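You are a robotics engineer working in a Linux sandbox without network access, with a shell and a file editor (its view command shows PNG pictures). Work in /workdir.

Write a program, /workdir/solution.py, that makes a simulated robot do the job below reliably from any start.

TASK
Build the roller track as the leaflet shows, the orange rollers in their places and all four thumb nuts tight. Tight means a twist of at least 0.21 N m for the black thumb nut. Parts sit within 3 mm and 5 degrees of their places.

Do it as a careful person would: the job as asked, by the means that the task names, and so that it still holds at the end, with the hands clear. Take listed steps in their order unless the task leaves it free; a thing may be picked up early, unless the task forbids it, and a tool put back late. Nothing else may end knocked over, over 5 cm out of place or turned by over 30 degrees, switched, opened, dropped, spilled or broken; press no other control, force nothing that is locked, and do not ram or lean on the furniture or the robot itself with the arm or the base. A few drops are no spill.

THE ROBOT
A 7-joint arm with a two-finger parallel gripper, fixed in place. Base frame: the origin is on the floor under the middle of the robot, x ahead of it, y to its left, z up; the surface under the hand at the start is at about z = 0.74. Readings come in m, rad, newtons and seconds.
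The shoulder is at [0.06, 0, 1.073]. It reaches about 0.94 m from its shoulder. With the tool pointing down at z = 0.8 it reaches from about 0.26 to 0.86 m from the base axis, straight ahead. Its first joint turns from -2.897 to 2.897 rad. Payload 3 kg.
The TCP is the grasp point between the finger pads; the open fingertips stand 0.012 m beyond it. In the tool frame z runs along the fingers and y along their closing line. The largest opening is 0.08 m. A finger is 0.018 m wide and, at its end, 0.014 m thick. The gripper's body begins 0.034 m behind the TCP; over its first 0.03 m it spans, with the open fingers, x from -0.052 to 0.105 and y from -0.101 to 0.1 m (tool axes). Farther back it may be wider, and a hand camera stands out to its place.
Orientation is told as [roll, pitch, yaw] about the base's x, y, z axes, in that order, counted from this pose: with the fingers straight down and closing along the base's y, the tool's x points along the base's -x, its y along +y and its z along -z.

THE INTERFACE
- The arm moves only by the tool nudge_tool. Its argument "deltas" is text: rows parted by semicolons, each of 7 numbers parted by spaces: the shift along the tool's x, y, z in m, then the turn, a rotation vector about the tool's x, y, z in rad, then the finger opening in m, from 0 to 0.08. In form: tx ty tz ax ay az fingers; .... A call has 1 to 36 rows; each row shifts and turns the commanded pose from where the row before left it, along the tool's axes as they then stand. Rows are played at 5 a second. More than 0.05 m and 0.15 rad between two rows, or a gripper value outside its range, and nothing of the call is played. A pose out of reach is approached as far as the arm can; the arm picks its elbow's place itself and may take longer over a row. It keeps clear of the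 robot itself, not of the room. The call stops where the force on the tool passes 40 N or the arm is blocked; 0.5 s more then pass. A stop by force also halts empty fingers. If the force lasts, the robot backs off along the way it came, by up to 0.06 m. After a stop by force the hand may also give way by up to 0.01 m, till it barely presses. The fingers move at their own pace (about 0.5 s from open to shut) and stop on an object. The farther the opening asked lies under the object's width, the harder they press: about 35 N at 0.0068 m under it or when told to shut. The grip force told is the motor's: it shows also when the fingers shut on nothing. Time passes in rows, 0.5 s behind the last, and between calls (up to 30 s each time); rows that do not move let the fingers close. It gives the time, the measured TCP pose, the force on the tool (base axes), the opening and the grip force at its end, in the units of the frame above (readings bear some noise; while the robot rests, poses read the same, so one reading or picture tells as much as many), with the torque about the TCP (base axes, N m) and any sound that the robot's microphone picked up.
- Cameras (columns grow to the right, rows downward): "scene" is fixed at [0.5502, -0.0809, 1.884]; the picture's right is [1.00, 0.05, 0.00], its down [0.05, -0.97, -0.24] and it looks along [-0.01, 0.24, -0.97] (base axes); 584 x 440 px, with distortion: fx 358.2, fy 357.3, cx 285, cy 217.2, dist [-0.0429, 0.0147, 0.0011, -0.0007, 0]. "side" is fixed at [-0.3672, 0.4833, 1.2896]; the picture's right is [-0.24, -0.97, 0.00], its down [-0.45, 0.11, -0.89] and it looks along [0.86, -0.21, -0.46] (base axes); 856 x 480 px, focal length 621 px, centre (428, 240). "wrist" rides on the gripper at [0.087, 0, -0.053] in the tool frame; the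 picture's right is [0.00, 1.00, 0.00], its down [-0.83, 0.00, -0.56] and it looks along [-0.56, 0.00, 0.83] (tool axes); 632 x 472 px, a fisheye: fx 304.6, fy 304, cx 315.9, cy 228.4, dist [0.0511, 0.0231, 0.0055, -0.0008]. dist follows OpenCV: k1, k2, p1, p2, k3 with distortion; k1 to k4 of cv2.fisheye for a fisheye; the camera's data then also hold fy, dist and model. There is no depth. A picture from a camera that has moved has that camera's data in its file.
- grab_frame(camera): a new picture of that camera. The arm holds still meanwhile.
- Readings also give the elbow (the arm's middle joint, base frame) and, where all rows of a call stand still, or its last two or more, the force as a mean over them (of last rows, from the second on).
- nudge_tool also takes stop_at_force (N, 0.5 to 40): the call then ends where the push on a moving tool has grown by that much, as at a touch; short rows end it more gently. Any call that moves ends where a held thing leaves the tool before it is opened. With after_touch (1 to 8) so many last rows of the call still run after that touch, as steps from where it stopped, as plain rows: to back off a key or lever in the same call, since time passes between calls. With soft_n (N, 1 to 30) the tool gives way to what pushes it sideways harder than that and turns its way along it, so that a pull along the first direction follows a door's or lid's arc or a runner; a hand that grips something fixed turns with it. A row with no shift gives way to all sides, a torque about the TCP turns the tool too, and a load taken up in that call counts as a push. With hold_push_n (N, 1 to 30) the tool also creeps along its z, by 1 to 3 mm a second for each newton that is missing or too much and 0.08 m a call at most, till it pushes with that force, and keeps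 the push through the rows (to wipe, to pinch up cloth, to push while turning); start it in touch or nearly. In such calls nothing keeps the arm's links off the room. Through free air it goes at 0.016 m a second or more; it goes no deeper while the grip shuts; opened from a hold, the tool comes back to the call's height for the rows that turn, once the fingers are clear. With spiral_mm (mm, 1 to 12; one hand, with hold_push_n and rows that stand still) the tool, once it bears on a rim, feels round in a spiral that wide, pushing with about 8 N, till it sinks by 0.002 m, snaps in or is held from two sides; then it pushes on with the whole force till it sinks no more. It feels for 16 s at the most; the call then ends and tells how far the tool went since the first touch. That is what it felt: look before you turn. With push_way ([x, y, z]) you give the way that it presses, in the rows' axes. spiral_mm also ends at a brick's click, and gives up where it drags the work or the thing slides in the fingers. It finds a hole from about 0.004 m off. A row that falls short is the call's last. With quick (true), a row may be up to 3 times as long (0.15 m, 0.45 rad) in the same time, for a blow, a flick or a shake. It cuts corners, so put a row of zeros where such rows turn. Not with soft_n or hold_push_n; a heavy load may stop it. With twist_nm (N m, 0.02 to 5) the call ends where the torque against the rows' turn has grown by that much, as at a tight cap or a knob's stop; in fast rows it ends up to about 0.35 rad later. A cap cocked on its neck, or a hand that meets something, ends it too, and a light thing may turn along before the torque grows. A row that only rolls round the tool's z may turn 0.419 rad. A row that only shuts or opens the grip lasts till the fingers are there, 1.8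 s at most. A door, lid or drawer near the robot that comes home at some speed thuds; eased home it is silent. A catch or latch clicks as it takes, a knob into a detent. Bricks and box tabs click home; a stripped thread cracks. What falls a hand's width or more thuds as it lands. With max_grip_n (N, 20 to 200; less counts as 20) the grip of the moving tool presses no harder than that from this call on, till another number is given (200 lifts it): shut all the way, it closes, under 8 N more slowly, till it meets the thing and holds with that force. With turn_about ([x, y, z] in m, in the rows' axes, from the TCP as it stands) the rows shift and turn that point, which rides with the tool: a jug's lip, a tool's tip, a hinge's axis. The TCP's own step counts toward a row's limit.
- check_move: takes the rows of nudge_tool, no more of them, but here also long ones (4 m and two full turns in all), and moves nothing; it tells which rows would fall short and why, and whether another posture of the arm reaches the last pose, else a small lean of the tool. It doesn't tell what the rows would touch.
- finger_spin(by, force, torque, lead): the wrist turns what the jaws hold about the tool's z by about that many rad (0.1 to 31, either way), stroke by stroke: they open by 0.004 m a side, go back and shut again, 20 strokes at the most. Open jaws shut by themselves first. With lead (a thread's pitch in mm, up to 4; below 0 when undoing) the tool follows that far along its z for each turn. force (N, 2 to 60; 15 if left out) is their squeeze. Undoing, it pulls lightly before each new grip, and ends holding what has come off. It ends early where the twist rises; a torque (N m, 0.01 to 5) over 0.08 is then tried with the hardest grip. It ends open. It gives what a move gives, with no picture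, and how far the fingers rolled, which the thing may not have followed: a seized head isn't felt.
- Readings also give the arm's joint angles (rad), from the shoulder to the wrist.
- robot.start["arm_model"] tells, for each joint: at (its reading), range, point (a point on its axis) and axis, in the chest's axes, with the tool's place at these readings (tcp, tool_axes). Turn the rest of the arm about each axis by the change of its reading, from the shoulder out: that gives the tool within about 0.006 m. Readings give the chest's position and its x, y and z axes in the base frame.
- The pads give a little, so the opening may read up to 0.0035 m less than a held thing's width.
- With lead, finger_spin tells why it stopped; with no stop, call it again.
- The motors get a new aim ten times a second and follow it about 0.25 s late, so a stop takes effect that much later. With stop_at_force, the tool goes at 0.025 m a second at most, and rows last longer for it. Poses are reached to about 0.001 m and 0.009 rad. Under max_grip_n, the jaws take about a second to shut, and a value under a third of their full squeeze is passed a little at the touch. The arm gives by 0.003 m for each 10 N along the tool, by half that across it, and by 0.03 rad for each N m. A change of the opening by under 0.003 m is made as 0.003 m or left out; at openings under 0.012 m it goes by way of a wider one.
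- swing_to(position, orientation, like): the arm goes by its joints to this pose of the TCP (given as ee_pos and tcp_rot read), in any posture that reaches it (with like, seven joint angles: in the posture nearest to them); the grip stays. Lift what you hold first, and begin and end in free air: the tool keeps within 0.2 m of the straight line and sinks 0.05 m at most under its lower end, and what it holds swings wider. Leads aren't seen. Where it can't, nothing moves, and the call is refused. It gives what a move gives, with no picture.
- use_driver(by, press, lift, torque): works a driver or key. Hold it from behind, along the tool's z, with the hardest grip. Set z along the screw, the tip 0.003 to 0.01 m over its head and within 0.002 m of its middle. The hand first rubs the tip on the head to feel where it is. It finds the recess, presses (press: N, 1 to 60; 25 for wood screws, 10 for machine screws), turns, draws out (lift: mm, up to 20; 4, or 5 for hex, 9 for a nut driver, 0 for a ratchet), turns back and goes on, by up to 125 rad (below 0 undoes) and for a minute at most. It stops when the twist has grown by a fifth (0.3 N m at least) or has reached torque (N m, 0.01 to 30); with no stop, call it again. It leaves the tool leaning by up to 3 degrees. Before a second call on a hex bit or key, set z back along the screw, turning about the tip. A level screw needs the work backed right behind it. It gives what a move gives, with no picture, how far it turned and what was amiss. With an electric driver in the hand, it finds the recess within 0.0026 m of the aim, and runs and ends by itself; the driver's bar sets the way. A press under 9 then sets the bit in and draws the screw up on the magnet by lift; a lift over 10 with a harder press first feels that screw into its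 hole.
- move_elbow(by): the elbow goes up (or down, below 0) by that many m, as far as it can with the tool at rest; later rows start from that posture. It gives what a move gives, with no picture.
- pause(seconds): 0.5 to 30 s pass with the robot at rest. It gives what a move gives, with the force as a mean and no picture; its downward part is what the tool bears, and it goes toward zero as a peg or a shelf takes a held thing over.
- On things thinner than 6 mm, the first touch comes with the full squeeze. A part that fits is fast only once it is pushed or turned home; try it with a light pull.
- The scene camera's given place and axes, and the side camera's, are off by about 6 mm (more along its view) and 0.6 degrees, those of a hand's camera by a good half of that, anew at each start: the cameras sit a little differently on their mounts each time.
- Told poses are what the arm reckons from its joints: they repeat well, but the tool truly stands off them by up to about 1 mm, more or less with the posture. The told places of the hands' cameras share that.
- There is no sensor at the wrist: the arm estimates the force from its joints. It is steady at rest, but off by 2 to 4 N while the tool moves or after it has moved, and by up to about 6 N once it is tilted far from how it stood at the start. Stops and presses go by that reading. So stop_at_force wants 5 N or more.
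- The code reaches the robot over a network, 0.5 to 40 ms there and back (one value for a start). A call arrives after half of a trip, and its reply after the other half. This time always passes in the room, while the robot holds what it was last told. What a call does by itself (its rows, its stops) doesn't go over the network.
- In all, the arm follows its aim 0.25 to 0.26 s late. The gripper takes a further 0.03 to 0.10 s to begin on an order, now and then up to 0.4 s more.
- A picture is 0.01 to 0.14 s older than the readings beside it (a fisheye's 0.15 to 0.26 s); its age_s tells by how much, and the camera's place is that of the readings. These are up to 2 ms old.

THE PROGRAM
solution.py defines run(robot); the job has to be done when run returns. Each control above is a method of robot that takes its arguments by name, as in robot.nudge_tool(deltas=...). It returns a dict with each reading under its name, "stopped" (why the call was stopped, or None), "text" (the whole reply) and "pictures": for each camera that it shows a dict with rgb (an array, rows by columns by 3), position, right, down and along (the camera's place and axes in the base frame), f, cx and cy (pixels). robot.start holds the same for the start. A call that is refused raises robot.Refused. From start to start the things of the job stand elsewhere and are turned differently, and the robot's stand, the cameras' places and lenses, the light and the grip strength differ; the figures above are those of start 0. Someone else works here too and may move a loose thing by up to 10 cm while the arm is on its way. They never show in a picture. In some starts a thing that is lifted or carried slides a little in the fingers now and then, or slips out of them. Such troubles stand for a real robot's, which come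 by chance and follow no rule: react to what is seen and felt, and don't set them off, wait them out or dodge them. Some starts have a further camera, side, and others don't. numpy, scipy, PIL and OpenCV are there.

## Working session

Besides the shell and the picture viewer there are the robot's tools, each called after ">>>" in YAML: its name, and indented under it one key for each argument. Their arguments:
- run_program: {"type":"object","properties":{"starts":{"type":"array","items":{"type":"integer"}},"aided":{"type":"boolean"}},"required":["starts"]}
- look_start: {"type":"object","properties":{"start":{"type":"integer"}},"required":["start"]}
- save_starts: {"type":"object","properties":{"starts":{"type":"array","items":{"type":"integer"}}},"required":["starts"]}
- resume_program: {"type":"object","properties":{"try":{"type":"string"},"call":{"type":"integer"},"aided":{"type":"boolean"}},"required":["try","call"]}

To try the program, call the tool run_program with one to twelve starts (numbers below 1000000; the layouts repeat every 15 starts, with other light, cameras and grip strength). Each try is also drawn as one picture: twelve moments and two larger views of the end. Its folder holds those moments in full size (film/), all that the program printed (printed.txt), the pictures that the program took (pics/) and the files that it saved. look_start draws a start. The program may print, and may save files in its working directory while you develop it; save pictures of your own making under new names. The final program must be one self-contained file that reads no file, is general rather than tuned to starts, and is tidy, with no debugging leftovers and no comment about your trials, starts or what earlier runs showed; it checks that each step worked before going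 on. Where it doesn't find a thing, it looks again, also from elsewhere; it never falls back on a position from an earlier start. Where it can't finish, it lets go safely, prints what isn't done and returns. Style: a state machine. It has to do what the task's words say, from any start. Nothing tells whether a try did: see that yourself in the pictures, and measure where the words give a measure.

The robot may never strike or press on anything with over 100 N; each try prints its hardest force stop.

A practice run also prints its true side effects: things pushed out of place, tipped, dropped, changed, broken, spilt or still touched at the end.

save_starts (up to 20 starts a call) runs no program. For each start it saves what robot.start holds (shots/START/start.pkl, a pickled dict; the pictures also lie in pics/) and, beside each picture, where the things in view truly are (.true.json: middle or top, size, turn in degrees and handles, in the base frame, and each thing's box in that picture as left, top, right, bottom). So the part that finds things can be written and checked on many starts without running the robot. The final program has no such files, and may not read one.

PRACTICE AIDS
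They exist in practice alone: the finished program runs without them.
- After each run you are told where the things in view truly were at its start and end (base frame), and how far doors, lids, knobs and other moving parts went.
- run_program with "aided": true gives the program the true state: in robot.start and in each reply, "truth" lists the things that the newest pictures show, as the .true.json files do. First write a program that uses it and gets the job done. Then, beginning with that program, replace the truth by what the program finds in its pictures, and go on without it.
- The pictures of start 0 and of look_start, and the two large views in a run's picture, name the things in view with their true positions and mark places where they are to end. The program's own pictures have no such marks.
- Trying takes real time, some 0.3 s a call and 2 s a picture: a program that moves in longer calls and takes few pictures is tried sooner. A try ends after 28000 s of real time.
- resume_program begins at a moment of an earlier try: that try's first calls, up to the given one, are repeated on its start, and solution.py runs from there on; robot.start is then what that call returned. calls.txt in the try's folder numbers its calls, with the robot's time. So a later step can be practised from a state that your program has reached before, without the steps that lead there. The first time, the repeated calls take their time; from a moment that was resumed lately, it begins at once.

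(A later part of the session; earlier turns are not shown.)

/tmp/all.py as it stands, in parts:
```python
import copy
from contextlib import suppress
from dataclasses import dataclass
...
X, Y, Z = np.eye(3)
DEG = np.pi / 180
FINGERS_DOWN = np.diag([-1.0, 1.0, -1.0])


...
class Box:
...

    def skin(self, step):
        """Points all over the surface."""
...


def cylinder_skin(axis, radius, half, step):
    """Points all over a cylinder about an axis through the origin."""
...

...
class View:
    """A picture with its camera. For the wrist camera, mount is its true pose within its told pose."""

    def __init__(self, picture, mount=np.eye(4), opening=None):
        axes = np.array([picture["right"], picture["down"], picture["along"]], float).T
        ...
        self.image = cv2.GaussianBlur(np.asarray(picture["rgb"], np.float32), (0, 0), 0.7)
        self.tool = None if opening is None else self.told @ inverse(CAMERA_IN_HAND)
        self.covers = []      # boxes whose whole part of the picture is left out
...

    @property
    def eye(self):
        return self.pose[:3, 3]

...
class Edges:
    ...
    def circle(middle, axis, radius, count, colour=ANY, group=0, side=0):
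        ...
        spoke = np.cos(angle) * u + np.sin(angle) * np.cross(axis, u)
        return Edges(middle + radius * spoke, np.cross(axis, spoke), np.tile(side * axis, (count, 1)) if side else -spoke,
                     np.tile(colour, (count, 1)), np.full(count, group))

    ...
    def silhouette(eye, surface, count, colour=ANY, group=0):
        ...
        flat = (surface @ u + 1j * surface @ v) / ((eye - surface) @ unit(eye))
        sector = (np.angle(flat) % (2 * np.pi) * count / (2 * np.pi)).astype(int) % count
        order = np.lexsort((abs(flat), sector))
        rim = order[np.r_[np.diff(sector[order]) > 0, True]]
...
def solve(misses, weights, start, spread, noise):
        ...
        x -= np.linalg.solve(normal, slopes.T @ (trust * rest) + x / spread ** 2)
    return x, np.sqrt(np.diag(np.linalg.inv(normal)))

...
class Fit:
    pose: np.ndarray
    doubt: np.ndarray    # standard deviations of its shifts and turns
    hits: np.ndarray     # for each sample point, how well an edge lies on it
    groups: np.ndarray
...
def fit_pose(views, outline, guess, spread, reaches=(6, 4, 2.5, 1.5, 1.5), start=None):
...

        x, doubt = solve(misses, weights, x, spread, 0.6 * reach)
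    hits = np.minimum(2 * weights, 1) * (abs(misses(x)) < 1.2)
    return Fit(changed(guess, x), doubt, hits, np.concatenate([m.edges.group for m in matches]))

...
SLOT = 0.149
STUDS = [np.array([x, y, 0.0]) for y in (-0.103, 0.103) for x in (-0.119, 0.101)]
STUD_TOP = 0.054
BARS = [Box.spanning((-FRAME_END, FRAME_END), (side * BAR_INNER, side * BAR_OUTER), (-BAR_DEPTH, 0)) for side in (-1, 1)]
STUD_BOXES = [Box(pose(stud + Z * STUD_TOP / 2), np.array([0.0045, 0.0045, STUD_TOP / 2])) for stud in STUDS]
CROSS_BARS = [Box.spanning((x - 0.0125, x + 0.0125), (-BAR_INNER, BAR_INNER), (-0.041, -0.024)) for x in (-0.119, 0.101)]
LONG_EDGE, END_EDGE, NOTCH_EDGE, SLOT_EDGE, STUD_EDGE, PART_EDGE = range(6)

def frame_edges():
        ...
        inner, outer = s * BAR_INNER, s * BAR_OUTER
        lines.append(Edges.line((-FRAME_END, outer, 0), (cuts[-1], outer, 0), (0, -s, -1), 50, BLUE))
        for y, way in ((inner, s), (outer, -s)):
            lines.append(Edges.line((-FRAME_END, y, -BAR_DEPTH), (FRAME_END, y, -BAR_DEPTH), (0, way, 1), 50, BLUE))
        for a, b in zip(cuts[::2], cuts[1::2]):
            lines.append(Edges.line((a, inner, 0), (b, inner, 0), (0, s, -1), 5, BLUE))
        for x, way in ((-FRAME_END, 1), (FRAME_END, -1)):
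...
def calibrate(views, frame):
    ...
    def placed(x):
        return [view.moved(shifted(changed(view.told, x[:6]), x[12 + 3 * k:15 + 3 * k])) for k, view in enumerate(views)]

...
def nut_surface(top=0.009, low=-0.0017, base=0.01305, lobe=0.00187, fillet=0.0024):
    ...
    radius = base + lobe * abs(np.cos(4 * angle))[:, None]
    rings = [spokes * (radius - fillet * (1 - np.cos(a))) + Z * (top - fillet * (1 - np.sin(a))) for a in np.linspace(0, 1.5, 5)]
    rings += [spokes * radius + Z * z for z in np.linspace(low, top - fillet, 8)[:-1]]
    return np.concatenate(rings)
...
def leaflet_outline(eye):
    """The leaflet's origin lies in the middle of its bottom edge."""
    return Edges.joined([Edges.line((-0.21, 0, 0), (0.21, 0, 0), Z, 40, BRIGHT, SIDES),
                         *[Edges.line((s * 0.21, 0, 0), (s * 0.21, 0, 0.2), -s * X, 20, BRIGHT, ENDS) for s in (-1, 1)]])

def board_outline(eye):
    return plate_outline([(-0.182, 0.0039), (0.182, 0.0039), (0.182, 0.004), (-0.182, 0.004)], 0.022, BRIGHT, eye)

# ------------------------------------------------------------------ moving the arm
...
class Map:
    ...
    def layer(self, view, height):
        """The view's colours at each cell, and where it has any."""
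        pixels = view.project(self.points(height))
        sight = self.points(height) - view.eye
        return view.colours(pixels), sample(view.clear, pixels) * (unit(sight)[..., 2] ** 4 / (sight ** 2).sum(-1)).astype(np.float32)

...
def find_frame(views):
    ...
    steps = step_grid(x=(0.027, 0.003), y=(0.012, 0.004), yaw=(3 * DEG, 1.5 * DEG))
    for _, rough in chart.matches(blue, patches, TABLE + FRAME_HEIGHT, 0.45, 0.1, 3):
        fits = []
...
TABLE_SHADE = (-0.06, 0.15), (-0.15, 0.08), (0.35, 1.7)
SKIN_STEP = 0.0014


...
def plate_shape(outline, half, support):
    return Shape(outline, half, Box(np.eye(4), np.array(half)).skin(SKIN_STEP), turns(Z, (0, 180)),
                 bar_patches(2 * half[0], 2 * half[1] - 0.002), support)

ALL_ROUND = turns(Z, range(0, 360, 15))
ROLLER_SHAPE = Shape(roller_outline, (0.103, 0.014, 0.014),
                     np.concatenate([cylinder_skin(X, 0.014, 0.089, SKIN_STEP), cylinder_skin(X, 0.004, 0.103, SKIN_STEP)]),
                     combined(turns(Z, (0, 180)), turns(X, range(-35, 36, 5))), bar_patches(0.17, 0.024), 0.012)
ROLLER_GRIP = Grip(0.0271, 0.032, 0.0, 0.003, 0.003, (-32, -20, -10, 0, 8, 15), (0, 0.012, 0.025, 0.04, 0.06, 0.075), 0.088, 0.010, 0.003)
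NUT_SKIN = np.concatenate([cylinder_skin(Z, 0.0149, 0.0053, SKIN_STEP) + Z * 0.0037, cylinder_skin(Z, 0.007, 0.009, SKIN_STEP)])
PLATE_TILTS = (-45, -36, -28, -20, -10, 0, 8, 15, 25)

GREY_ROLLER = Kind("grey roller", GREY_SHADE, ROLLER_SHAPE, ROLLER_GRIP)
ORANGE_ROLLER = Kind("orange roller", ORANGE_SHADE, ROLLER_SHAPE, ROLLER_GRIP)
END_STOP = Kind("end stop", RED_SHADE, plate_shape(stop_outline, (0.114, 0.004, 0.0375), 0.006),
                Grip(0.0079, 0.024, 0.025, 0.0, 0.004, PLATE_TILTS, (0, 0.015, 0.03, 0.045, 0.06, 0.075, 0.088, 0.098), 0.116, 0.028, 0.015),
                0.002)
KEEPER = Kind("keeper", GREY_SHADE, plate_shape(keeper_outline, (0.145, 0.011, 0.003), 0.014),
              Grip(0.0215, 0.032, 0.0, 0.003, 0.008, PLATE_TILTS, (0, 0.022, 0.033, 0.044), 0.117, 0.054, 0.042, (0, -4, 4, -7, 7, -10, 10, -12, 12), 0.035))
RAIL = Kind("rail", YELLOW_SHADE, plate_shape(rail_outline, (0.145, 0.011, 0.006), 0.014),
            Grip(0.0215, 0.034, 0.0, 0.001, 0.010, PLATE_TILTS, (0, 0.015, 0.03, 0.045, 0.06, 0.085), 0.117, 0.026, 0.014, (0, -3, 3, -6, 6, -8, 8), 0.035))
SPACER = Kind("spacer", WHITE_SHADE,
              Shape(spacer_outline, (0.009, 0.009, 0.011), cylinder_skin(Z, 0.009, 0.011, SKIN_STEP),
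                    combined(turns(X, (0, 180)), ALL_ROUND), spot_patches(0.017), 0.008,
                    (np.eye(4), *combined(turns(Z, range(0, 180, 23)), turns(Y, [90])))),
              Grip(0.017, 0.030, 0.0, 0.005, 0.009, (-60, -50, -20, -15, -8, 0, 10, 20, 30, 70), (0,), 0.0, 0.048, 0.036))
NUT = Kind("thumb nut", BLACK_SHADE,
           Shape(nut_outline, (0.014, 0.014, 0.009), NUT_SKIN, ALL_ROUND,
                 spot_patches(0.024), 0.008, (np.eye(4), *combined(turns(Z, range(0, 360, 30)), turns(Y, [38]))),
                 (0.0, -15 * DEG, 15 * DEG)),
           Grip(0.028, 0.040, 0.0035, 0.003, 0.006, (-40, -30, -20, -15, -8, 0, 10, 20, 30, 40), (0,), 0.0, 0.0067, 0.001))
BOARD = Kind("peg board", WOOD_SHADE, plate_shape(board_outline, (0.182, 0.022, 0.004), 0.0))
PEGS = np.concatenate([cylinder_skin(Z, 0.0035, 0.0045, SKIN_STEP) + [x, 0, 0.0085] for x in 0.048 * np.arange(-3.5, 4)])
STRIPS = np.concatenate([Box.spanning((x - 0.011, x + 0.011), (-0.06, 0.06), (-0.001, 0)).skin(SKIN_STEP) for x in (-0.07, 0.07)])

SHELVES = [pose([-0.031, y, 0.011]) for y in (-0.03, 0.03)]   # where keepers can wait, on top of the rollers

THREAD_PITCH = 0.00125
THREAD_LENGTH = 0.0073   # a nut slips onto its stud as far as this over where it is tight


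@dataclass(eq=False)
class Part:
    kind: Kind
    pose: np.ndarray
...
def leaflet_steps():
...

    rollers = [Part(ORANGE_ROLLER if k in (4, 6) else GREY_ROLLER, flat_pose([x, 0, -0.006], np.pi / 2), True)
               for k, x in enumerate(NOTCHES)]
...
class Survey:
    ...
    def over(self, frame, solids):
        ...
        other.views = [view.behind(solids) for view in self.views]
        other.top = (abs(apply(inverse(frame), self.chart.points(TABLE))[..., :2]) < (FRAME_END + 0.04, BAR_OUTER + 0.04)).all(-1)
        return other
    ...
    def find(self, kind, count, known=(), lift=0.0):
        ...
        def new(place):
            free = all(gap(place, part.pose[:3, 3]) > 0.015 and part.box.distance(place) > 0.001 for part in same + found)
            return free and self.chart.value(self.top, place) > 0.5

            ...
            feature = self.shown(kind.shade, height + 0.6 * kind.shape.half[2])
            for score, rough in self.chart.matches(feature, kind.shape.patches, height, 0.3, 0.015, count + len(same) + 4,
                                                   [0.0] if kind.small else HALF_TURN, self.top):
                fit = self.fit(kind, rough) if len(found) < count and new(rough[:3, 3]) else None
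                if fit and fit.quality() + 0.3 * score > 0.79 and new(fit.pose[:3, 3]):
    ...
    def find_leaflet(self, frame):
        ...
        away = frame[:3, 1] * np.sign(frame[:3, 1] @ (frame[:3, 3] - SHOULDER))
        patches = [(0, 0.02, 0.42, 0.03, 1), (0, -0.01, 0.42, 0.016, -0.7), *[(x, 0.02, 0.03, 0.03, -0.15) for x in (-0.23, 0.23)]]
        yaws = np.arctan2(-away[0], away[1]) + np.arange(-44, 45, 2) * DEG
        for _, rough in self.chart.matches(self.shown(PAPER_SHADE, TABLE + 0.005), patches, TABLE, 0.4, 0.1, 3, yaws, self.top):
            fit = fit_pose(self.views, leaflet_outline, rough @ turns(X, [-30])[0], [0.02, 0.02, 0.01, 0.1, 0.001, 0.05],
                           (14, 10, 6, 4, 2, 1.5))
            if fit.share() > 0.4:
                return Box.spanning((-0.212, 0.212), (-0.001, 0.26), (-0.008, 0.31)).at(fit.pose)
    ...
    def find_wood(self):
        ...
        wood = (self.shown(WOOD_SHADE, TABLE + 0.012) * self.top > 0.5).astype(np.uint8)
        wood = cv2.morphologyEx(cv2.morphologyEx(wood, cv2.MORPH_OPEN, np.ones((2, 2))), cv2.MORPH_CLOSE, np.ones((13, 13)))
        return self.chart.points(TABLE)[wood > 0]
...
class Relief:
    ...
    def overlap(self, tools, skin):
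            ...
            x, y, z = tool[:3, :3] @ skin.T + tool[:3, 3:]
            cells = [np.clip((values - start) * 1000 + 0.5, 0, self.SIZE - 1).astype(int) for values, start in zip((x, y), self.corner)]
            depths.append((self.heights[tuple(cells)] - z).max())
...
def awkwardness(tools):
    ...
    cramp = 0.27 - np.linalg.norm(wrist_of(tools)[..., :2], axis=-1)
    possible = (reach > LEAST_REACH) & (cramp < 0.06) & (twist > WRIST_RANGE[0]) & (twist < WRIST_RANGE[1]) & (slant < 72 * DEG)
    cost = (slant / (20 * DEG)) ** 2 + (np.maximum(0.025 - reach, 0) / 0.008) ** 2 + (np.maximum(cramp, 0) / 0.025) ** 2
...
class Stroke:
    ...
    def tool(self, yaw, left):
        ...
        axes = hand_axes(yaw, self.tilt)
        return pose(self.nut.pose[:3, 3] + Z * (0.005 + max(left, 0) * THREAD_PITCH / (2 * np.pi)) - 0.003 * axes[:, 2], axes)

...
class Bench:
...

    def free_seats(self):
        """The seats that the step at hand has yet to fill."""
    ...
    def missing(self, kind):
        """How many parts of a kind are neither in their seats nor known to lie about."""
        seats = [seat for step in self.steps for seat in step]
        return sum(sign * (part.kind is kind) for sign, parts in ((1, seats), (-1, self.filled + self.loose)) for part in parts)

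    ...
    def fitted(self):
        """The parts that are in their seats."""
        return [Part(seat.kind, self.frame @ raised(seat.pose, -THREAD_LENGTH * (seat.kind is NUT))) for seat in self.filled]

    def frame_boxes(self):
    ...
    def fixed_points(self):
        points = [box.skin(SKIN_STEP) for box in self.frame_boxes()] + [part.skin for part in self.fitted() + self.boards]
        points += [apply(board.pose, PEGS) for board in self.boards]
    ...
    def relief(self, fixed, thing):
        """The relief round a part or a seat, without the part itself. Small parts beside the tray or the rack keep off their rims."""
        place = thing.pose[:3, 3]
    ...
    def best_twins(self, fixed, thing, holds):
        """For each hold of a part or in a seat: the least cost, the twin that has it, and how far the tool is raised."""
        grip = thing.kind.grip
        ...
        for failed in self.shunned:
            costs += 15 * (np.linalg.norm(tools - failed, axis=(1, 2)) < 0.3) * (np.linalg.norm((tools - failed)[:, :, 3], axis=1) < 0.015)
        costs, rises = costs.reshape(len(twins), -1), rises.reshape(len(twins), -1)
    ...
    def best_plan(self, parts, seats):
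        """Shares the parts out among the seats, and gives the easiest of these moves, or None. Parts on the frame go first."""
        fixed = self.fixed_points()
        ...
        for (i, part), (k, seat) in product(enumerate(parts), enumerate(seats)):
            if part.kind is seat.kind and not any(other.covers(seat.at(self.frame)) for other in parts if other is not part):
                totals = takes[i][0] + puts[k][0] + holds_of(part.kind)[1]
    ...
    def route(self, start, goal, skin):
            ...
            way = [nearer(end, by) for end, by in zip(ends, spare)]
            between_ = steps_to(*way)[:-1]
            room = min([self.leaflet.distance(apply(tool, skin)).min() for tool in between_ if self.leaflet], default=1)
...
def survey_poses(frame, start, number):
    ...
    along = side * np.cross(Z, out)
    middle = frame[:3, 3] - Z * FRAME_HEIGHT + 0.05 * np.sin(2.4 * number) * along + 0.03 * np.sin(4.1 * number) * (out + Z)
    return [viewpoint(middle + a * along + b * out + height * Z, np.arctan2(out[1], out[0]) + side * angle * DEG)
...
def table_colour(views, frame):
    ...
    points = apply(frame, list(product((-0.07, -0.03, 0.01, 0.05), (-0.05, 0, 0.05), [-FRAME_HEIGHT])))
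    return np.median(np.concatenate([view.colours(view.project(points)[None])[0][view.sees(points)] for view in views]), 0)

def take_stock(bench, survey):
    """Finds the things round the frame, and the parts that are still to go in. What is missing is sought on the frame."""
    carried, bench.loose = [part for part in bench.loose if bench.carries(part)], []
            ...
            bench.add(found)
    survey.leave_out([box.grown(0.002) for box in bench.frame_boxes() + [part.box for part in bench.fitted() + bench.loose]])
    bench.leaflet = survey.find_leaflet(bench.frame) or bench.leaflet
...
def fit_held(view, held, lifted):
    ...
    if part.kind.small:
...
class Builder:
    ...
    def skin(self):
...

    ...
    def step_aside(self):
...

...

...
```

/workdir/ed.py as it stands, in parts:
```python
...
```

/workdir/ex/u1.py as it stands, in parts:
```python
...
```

```bash
cd /workdir && python3 - <<'EOF'
from ed import *
A,B,C,T,D,E,F,G,H,I,J=['src/'+n+'.py' for n in 'a_geometry b_view c_shapes c_tparts d_arm e_map f_kinds g_survey h_plan i_measure j_builder'.split()]
sub(A,'import copy\n','''"""Builds the roller track as its leaflet shows, and tightens the four thumb nuts.

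The wrist camera surveys the table and is calibrated on the track's frame. Then, part by part and in the leaflet's
order, a state machine (Builder, at the end of this file) looks at the part from close by, grasps it, measures it in
the hand, lowers it into its seat and checks that it lies there. Each thumb nut is turned till it withstands the twist.
Lengths are in metres, angles in radians, and poses are 4 x 4 matrices in the base frame unless said otherwise.
"""
import copy
''')
# view
sub(B,'''    """A picture with its camera. For the wrist camera, mount is its true pose within its told pose."""

    def __init__(self, picture, mount=np.eye(4), opening=None):''','''    """A picture of the wrist camera, at this opening of the fingers. Mount is its true pose within its told pose."""

    def __init__(self, picture, mount, opening):''')
cut(B,"        self.tool = None if opening is None","\n    @property\n    def eye",'''        self.tool = self.told @ inverse(CAMERA_IN_HAND)
        # The whole part of the picture that shows a cover is left out. A blocker hides only what lies behind it.
        self.covers = [*[box.grown(0.0008).at(self.tool) for box in finger_boxes(opening)], PALM.at(self.tool)]
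        self.blockers = []
''')
sub(B,'''        return Edges(middle + radius * spoke, np.cross(axis, spoke), np.tile(side * axis, (count, 1)) if side else -spoke,
                     np.tile(colour, (count, 1)), np.full(count, group))''','''        inward = np.tile(side * axis, (count, 1)) if side else -spoke
        return Edges(middle + radius * spoke, np.cross(axis, spoke), inward, np.tile(colour, (count, 1)),
                     np.full(count, group))''')
sub(B,"    return x, np.sqrt(np.diag(np.linalg.inv(normal)))","    return x")
sub(B,"    doubt: np.ndarray    # standard deviations of its shifts and turns\n","")
sub(B,"x, doubt = solve(","x = solve(")
sub(B,"Fit(changed(guess, x), doubt, hits","Fit(changed(guess, x), hits")
# frame
sub(C,"x, doubt = solve(","x = solve(")
sub(C,"BARS = [Box.spanning((-FRAME_END, FRAME_END), (side * BAR_INNER, side * BAR_OUTER), (-BAR_DEPTH, 0)) for side in (-1, 1)]",
 "BARS = [Box.spanning((-FRAME_END, FRAME_END), (s * BAR_INNER, s * BAR_OUTER), (-BAR_DEPTH, 0)) for s in (-1, 1)]")
sub(C,"(-0.041, -0.024)) for x in (-0.119, 0.101)]","(-BAR_DEPTH, -0.024)) for x in STUD_XS]")
sub(C,"STUDS = [np.array([x, y, 0.0]) for y in (-0.103, 0.103) for x in (-0.119, 0.101)]","STUD_XS = (-0.119, 0.101)\nSTUDS = [np.array([x, y, 0.0]) for y in (-0.103, 0.103) for x in STUD_XS]")
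sub(C,"        return [view.moved(shifted(changed(view.told, x[:6]), x[12 + 3 * k:15 + 3 * k])) for k, view in enumerate(views)]",
 "        offsets = x[12:].reshape(-1, 3)\n        return [view.moved(shifted(changed(view.told, x[:6]), offset)) for view, offset in zip(views, offsets)]")
sub(C,"LONG_EDGE, END_EDGE","LONG_EDGE, END_EDGE")
sub(C,"(0, -s, -1), 50, BLUE))","(0, -s, -1), 50, BLUE, LONG_EDGE))")
sub(C,"            lines.append(Edges.line((-FRAME_END, y, -BAR_DEPTH), (FRAME_END, y, -BAR_DEPTH), (0, way, 1), 50, BLUE))",
 "            start, end = (-FRAME_END, y, -BAR_DEPTH), (FRAME_END, y, -BAR_DEPTH)\n            lines.append(Edges.line(start, end, (0, way, 1), 50, BLUE, LONG_EDGE))")
sub(C,"(0, s, -1), 5, BLUE))","(0, s, -1), 5, BLUE, LONG_EDGE))")
sub(T,"(top - fillet * (1 - np.sin(a))) for a in np.linspace(0, 1.5, 5)]","(top - fillet * (1 - np.sin(a)))\n             for a in np.linspace(0, 1.5, 5)]")
cut(T,"    return Edges.joined([Edges.line((-0.21, 0, 0)","\n\ndef board_outline",'''    ends = [Edges.line((s * 0.21, 0, 0), (s * 0.21, 0, 0.2), -s * X, 20, BRIGHT, ENDS) for s in (-1, 1)]
    return Edges.joined([Edges.line((-0.21, 0, 0), (0.21, 0, 0), Z, 40, BRIGHT, SIDES), *ends])
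''')
sub(E,"        return view.colours(pixels), sample(view.clear, pixels) * (unit(sight)[..., 2] ** 4 / (sight ** 2).sum(-1)).astype(np.float32)",
 "        worth = (unit(sight)[..., 2] ** 4 / (sight ** 2).sum(-1)).astype(np.float32)\n        return view.colours(pixels), sample(view.clear, pixels) * worth")
sub(E,"The view's colours at each cell, and where it has any.","The view's colours at each cell, and how much they count.")
cut(F,"ALL_ROUND = turns","SHELVES =",'''ALL_ROUND = turns(Z, range(0, 360, 15))
PLATE_TILTS = (-45, -36, -28, -20, -10, 0, 8, 15, 25)
ROLLER_SKIN = np.concatenate([cylinder_skin(X, 0.014, 0.089), cylinder_skin(X, 0.004, 0.103)])
NUT_SKIN = np.concatenate([cylinder_skin(Z, 0.0149, 0.0053) + Z * 0.0037, cylinder_skin(Z, 0.007, 0.009)])
ROLLER_SHAPE = Shape(roller_outline, (0.103, 0.014, 0.014), ROLLER_SKIN,
                     combined(turns(Z, (0, 180)), turns(X, range(-35, 36, 5))), bar_patches(0.17, 0.024), support=0.012)
ROLLER_GRIP = Grip(width=0.0271, opening=0.032, level=0.0, back=0.003, give=0.003, tilts=(-32, -20, -10, 0, 8, 15),
                   offsets=(0, 0.012, 0.025, 0.04, 0.06, 0.075), mark=0.088, entry=0.010, drop=0.003)

GREY_ROLLER = Kind("grey roller", GREY_SHADE, ROLLER_SHAPE, ROLLER_GRIP)
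ORANGE_ROLLER = Kind("orange roller", ORANGE_SHADE, ROLLER_SHAPE, ROLLER_GRIP)
END_STOP = Kind("end stop", RED_SHADE, plate_shape(stop_outline, (0.114, 0.004, 0.0375), support=0.006),
                Grip(width=0.0079, opening=0.024, level=0.025, back=0.0, give=0.004, tilts=PLATE_TILTS,
                     offsets=(0, 0.015, 0.03, 0.045, 0.06, 0.075, 0.088, 0.098), mark=0.116, entry=0.028, drop=0.015),
                tolerance=0.002)
KEEPER = Kind("keeper", GREY_SHADE, plate_shape(keeper_outline, (0.145, 0.011, 0.003), support=0.014),
              Grip(width=0.0215, opening=0.032, level=0.0, back=0.003, give=0.008, tilts=PLATE_TILTS,
                   offsets=(0, 0.022, 0.033, 0.044), mark=0.117, entry=0.054, drop=0.042,
                   leans=(0, -4, 4, -7, 7, -10, 10, -12, 12), aside=0.035))
RAIL = Kind("rail", YELLOW_SHADE, plate_shape(rail_outline, (0.145, 0.011, 0.006), support=0.014),
            Grip(width=0.0215, opening=0.034, level=0.0, back=0.001, give=0.010, tilts=PLATE_TILTS,
                 offsets=(0, 0.015, 0.03, 0.045, 0.06, 0.085), mark=0.117, entry=0.026, drop=0.014,
                 leans=(0, -3, 3, -6, 6, -8, 8), aside=0.035))
SPACER = Kind("spacer", WHITE_SHADE,
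              Shape(spacer_outline, (0.009, 0.009, 0.011), cylinder_skin(Z, 0.009, 0.011),
                    combined(turns(X, (0, 180)), ALL_ROUND), spot_patches(0.017), support=0.008,
                    postures=(np.eye(4), *combined(turns(Z, range(0, 180, 23)), turns(Y, [90])))),
              Grip(width=0.017, opening=0.030, level=0.0, back=0.005, give=0.009,
                   tilts=(-60, -50, -20, -15, -8, 0, 10, 20, 30, 70), offsets=(0,), mark=0.0, entry=0.048, drop=0.036))
NUT = Kind("thumb nut", BLACK_SHADE,
           Shape(nut_outline, (0.014, 0.014, 0.009), NUT_SKIN, ALL_ROUND, spot_patches(0.024), support=0.008,
                 postures=(np.eye(4), *combined(turns(Z, range(0, 360, 30)), turns(Y, [38]))),
                 spins=(0.0, -15 * DEG, 15 * DEG)),
           Grip(width=0.028, opening=0.040, level=0.0035, back=0.003, give=0.006,
                tilts=(-40, -30, -20, -15, -8, 0, 10, 20, 30, 40), offsets=(0,), mark=0.0, entry=0.0067, drop=0.001))
BOARD = Kind("peg board", WOOD_SHADE, plate_shape(board_outline, (0.182, 0.022, 0.004), support=0.0))

# The board's pegs, and the rack's strips under a keeper or a rail.
PEGS = np.concatenate([cylinder_skin(Z, 0.0035, 0.0045) + [x, 0, 0.0085] for x in 0.048 * np.arange(-3.5, 4)])
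STRIPS = np.concatenate([Box.spanning((x - 0.011, x + 0.011), (-0.06, 0.06), (-0.001, 0)).skin()
                         for x in (-0.07, 0.07)])
''')
sub(F,"SKIN_STEP = 0.0014\n","")
sub(F,".skin(SKIN_STEP)",".skin()")
sub(A,"DEG = np.pi / 180\n","DEG = np.pi / 180\nSKIN_STEP = 0.0014   # between the points that stand for a surface\n")
sub(A,"    def skin(self, step):","    def skin(self, step=SKIN_STEP):")
sub(A,"def cylinder_skin(axis, radius, half, step):","def cylinder_skin(axis, radius, half, step=SKIN_STEP):")
sub(F,'''    rollers = [Part(ORANGE''','''    # The orange rollers are the fifth and the seventh, counted toward the end stop.
    rollers = [Part(ORANGE''')
sub(G,"        other.top = (abs(apply(inverse(frame), self.chart.points(TABLE))[..., :2]) < (FRAME_END + 0.04, BAR_OUTER + 0.04)).all(-1)",
 "        cells = apply(inverse(frame), self.chart.points(TABLE))[..., :2]\n        other.top = (abs(cells) < (FRAME_END + 0.04, BAR_OUTER + 0.04)).all(-1)")
sub(G,'''            free = all(gap(place, part.pose[:3, 3]) > 0.015 and part.box.distance(place) > 0.001 for part in same + found)
            return free and self''','''            taken = any(gap(place, part.pose[:3, 3]) < 0.015 or part.box.distance(place) < 0.001
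                        for part in same + found)
            return not taken and self''')
sub(G,'''            for score, rough in self.chart.matches(feature, kind.shape.patches, height, 0.3, 0.015, count + len(same) + 4,
                                                   [0.0] if kind.small else HALF_TURN, self.top):
''','''            matches = self.chart.matches(feature, kind.shape.patches, height, least=0.3, spacing=0.015,
                                         most=count + len(same) + 4, yaws=[0.0] if kind.small else HALF_TURN,
                                         within=self.top)
            for score, rough in matches:
''')
sub(G,"(0, -0.01, 0.42, 0.016, -0.7), *[(x,","(0, -0.01, 0.42, 0.016, -0.7),\n                   *[(x,")
cut(G,"        for _, rough in self.chart.matches(self.shown(PAPER","            if fit.share() > 0.4",'''        paper = self.shown(PAPER_SHADE, TABLE + 0.005)
        matches = self.chart.matches(paper, patches, TABLE, least=0.4, spacing=0.1, most=3, yaws=yaws, within=self.top)
        for _, rough in matches:
            fit = fit_pose(self.views, leaflet_outline, rough @ turns(X, [-30])[0],
                           [0.02, 0.02, 0.01, 0.1, 0.001, 0.05], (14, 10, 6, 4, 2, 1.5))
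''')
sub(G,"        wood = cv2.morphologyEx(cv2.morphologyEx(wood, cv2.MORPH_OPEN, np.ones((2, 2))), cv2.MORPH_CLOSE, np.ones((13, 13)))",
 "        wood = cv2.morphologyEx(wood, cv2.MORPH_OPEN, np.ones((2, 2)))\n        wood = cv2.morphologyEx(wood, cv2.MORPH_CLOSE, np.ones((13, 13)))")
sub(E,"TABLE + FRAME_HEIGHT, 0.45, 0.1, 3):","TABLE + FRAME_HEIGHT, least=0.45, spacing=0.1, most=3):")
sub(H,".astype(int) for values, start in zip((x, y), self.corner)]",".astype(int)\n                     for values, start in zip((x, y), self.corner)]")
sub(H,"    possible = (reach > LEAST_REACH) & (cramp < 0.06) & (twist > WRIST_RANGE[0]) & (twist < WRIST_RANGE[1]) & (slant < 72 * DEG)",
 "    possible = (reach > LEAST_REACH) & (cramp < 0.06) & (slant < 72 * DEG)\n    possible &= (twist > WRIST_RANGE[0]) & (twist < WRIST_RANGE[1])")
sub(H,"        return pose(self.nut.pose[:3, 3] + Z * (0.005 + max(left, 0) * THREAD_PITCH / (2 * np.pi)) - 0.003 * axes[:, 2], axes)",
 "        height = 0.005 + max(left, 0) * THREAD_PITCH / (2 * np.pi)\n        return pose(self.nut.pose[:3, 3] + Z * height - 0.003 * axes[:, 2], axes)")
sub(H,'''        seats = [seat for step in self.steps for seat in step]
        return sum(sign * (part.kind is kind) for sign, parts in ((1, seats), (-1, self.filled + self.loose)) for part in parts)''',
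'''        return sum(seat.kind is kind for seat in self.empty_seats()) - sum(part.kind is kind for part in self.loose)''')
sub(H,'''    def free_seats(self):''','''    def empty_seats(self):
        return [seat for step in self.steps for seat in step if seat not in self.filled]

    def free_seats(self):''')
sub(H,"-THREAD_LENGTH * (seat.kind is NUT))) for seat in self.filled]","-THREAD_LENGTH * (seat.kind is NUT)))\n                for seat in self.filled]")
sub(H,"box.skin(SKIN_STEP)","box.skin()")
sub(H,'"""The relief round a part or a seat, without the part itself. Small parts beside the tray or the rack keep off their rims."""',
 '"""The relief round a part or a seat, without the part itself. Seen from beside, tray and rack have rims."""')
sub(H,"For each hold of a part or in a seat: the least cost, the twin that has it, and how far the tool is raised.","For each hold of a part or in a seat: the least cost, the twin that has it, and the tool's rise.")
sub(H,"            costs += 15 * (np.linalg.norm(tools - failed, axis=(1, 2)) < 0.3) * (np.linalg.norm((tools - failed)[:, :, 3], axis=1) < 0.015)",
 "            off = tools - failed\n            costs += 15 * (np.linalg.norm(off, axis=(1, 2)) < 0.3) * (np.linalg.norm(off[:, :, 3], axis=1) < 0.015)")
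sub(H,"Shares the parts out among the seats, and gives the easiest of these moves, or None. Parts on the frame go first.","Shares the parts out among the seats, and gives the easiest move, or None. Parts on the frame go first.")
sub(H,"            if part.kind is seat.kind and not any(other.covers(seat.at(self.frame)) for other in parts if other is not part):",
 "            blocked = any(other.covers(seat.at(self.frame)) for other in parts if other is not part)\n            if part.kind is seat.kind and not blocked:")
sub(H,"between_ = steps_to(*way)[:-1]","passed = steps_to(*way)[:-1]")
sub(H,"between_","passed",0)
sub(I,"    middle = frame[:3, 3] - Z * FRAME_HEIGHT + 0.05 * np.sin(2.4 * number) * along + 0.03 * np.sin(4.1 * number) * (out + Z)",
 "    offset = 0.05 * np.sin(2.4 * number) * along + 0.03 * np.sin(4.1 * number) * (out + Z)\n    middle = frame[:3, 3] - Z * FRAME_HEIGHT + offset")
sub(I,"    return np.median(np.concatenate([view.colours(view.project(points)[None])[0][view.sees(points)] for view in views]), 0)",
 "    colours = [view.colours(view.project(points)[None])[0][view.sees(points)] for view in views]\n    return np.median(np.concatenate(colours), 0)")
sub(I,"Finds the things round the frame, and the parts that are still to go in. What is missing is sought on the frame.","Finds the things round the frame and the parts still to go in. What is missing is sought on the frame.")
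sub(I,"    survey.leave_out([box.grown(0.002) for box in bench.frame_boxes() + [part.box for part in bench.fitted() + bench.loose]])",
 "    known = bench.frame_boxes() + [part.box for part in bench.fitted() + bench.loose]\n    survey.leave_out([box.grown(0.002) for box in known])")
sub(I,"        fit = refit([view], part, [0.002, 0.0007, 0.002, 0.005, 0.02, 0], step_grid(x=(0.003, 0.0015), z=(0.006, 0.0015)))",
 "        steps = step_grid(x=(0.003, 0.0015), z=(0.006, 0.0015))\n        fit = refit([view], part, [0.002, 0.0007, 0.002, 0.005, 0.02, 0], steps)")
sub(J,"        return np.concatenate([hand_skin(self.arm.width // 0.01 * 0.01 + 0.01, 0.0), *([self.held.skin[::11]] if self.held else [])])",
 "        hand = hand_skin(self.arm.width // 0.01 * 0.01 + 0.01, 0.0)\n        return np.concatenate([hand, self.held.skin[::11]]) if self.held else hand")
sub(J,'''        aim = self.arm.aim
        return self.travel(aloft(max((shifted(aim, side * 0.06 * aim[:3, 1]) for side in (-1, 1)), key=reach_left), self.skin()))''',
'''        sides = [shifted(self.arm.aim, side * 0.06 * self.arm.aim[:3, 1]) for side in (-1, 1)]
        return self.travel(aloft(max(sides, key=reach_left), self.skin()))''')
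sub(J,"        aside = plan.kind.grip.aside * self.target[:3, 1] * np.sign(self.target[:3, 1] @ (SHOULDER - self.target[:3, 3]))",
 "        across = self.target[:3, 1]\n        aside = plan.kind.grip.aside * across * np.sign(across @ (SHOULDER - self.target[:3, 3]))")
sub(J,"            frame = fit_frame([view.behind([part.solid for part in [self.held.at(view.tool), *bench.loose]])], frame, bench.filled)",
 "            in_front = [part.solid for part in [self.held.at(view.tool), *bench.loose]]\n            frame = fit_frame([view.behind(in_front)], frame, bench.filled)")
sub(J,"        if self.travel(shifted(tool, 0.035 * way_out(tool)), opening=NUT.grip.opening) and self.arm.move(tool, stop_at_force=TOUCH + 1):",
 "        arrived = self.travel(shifted(tool, 0.035 * way_out(tool)), opening=NUT.grip.opening)\n        if arrived and self.arm.move(tool, stop_at_force=TOUCH + 1):")
cut(J,'        undone = [f"{seat.kind.name} not in place"',"\n\ndef run(robot)",'''        undone = [f"{seat.kind.name} not in place" for seat in self.bench.empty_seats()]
        undone += ["thumb nut not tight" for seat in self.bench.filled if seat.kind is NUT and seat not in self.tight]
        print("Not done: " + ", ".join(undone) if undone else "The track is built, and its four thumb nuts are tight.")
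''')
sub(J,'find_frame([View(pictures["wrist"], opening=self.arm.width)])','find_frame([View(pictures["wrist"], self.arm.mount, self.arm.width)])')
EOF
awk 'length>120 {print FILENAME":"FNR": "$0}' src/*.py; cat src/[a-y]_*.py > /tmp/all.py; cat /tmp/src_before_final/[a-y]_*.py > /tmp/old_all.py; cd /tmp && python3 - <<'EOF'
import all as n, old_all as o, numpy as np, dataclasses
for k in 'GREY_ROLLER ORANGE_ROLLER END_STOP KEEPER RAIL SPACER NUT BOARD'.split():
    a,b=getattr(n,k),getattr(o,k)
    assert a.tolerance==b.tolerance and a.shade==b.shade
    assert (a.grip is None and b.grip is None) or vars(a.grip)==vars(b.grip),k
    for f in vars(a.shape):
        if f!='outline': assert np.allclose(np.array(getattr(a.shape,f),float),np.array(getattr(b.shape,f),float)),(k,f)
for k in ('PEGS','STRIPS'): assert np.allclose(getattr(n,k),getattr(o,k))
for f in vars(n.FRAME_EDGES): assert np.allclose(getattr(n.FRAME_EDGES,f),getattr(o.FRAME_EDGES,f))
print('same')
EOF
```

```text
same
```

```bash
cd /workdir && python3 - <<'EOF'
from ed import *
H='src/h_plan.py'
sub(H,'"""The relief round a part or a seat, without the part itself. Seen from beside, tray and rack have rims."""','"""The relief round a part or a seat, without the part itself."""')
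sub(H,"        beside = thing.kind.small and","        # For a small part beside the tray or the rack, all their wood counts as high as their rims.\n        beside = thing.kind.small and")
EOF
./mk.sh ex/u1.py && python3 -c "import solution" && rm -rf /tmp/src_022 && cp -r src /tmp/src_022
```

```text
(no output)
```

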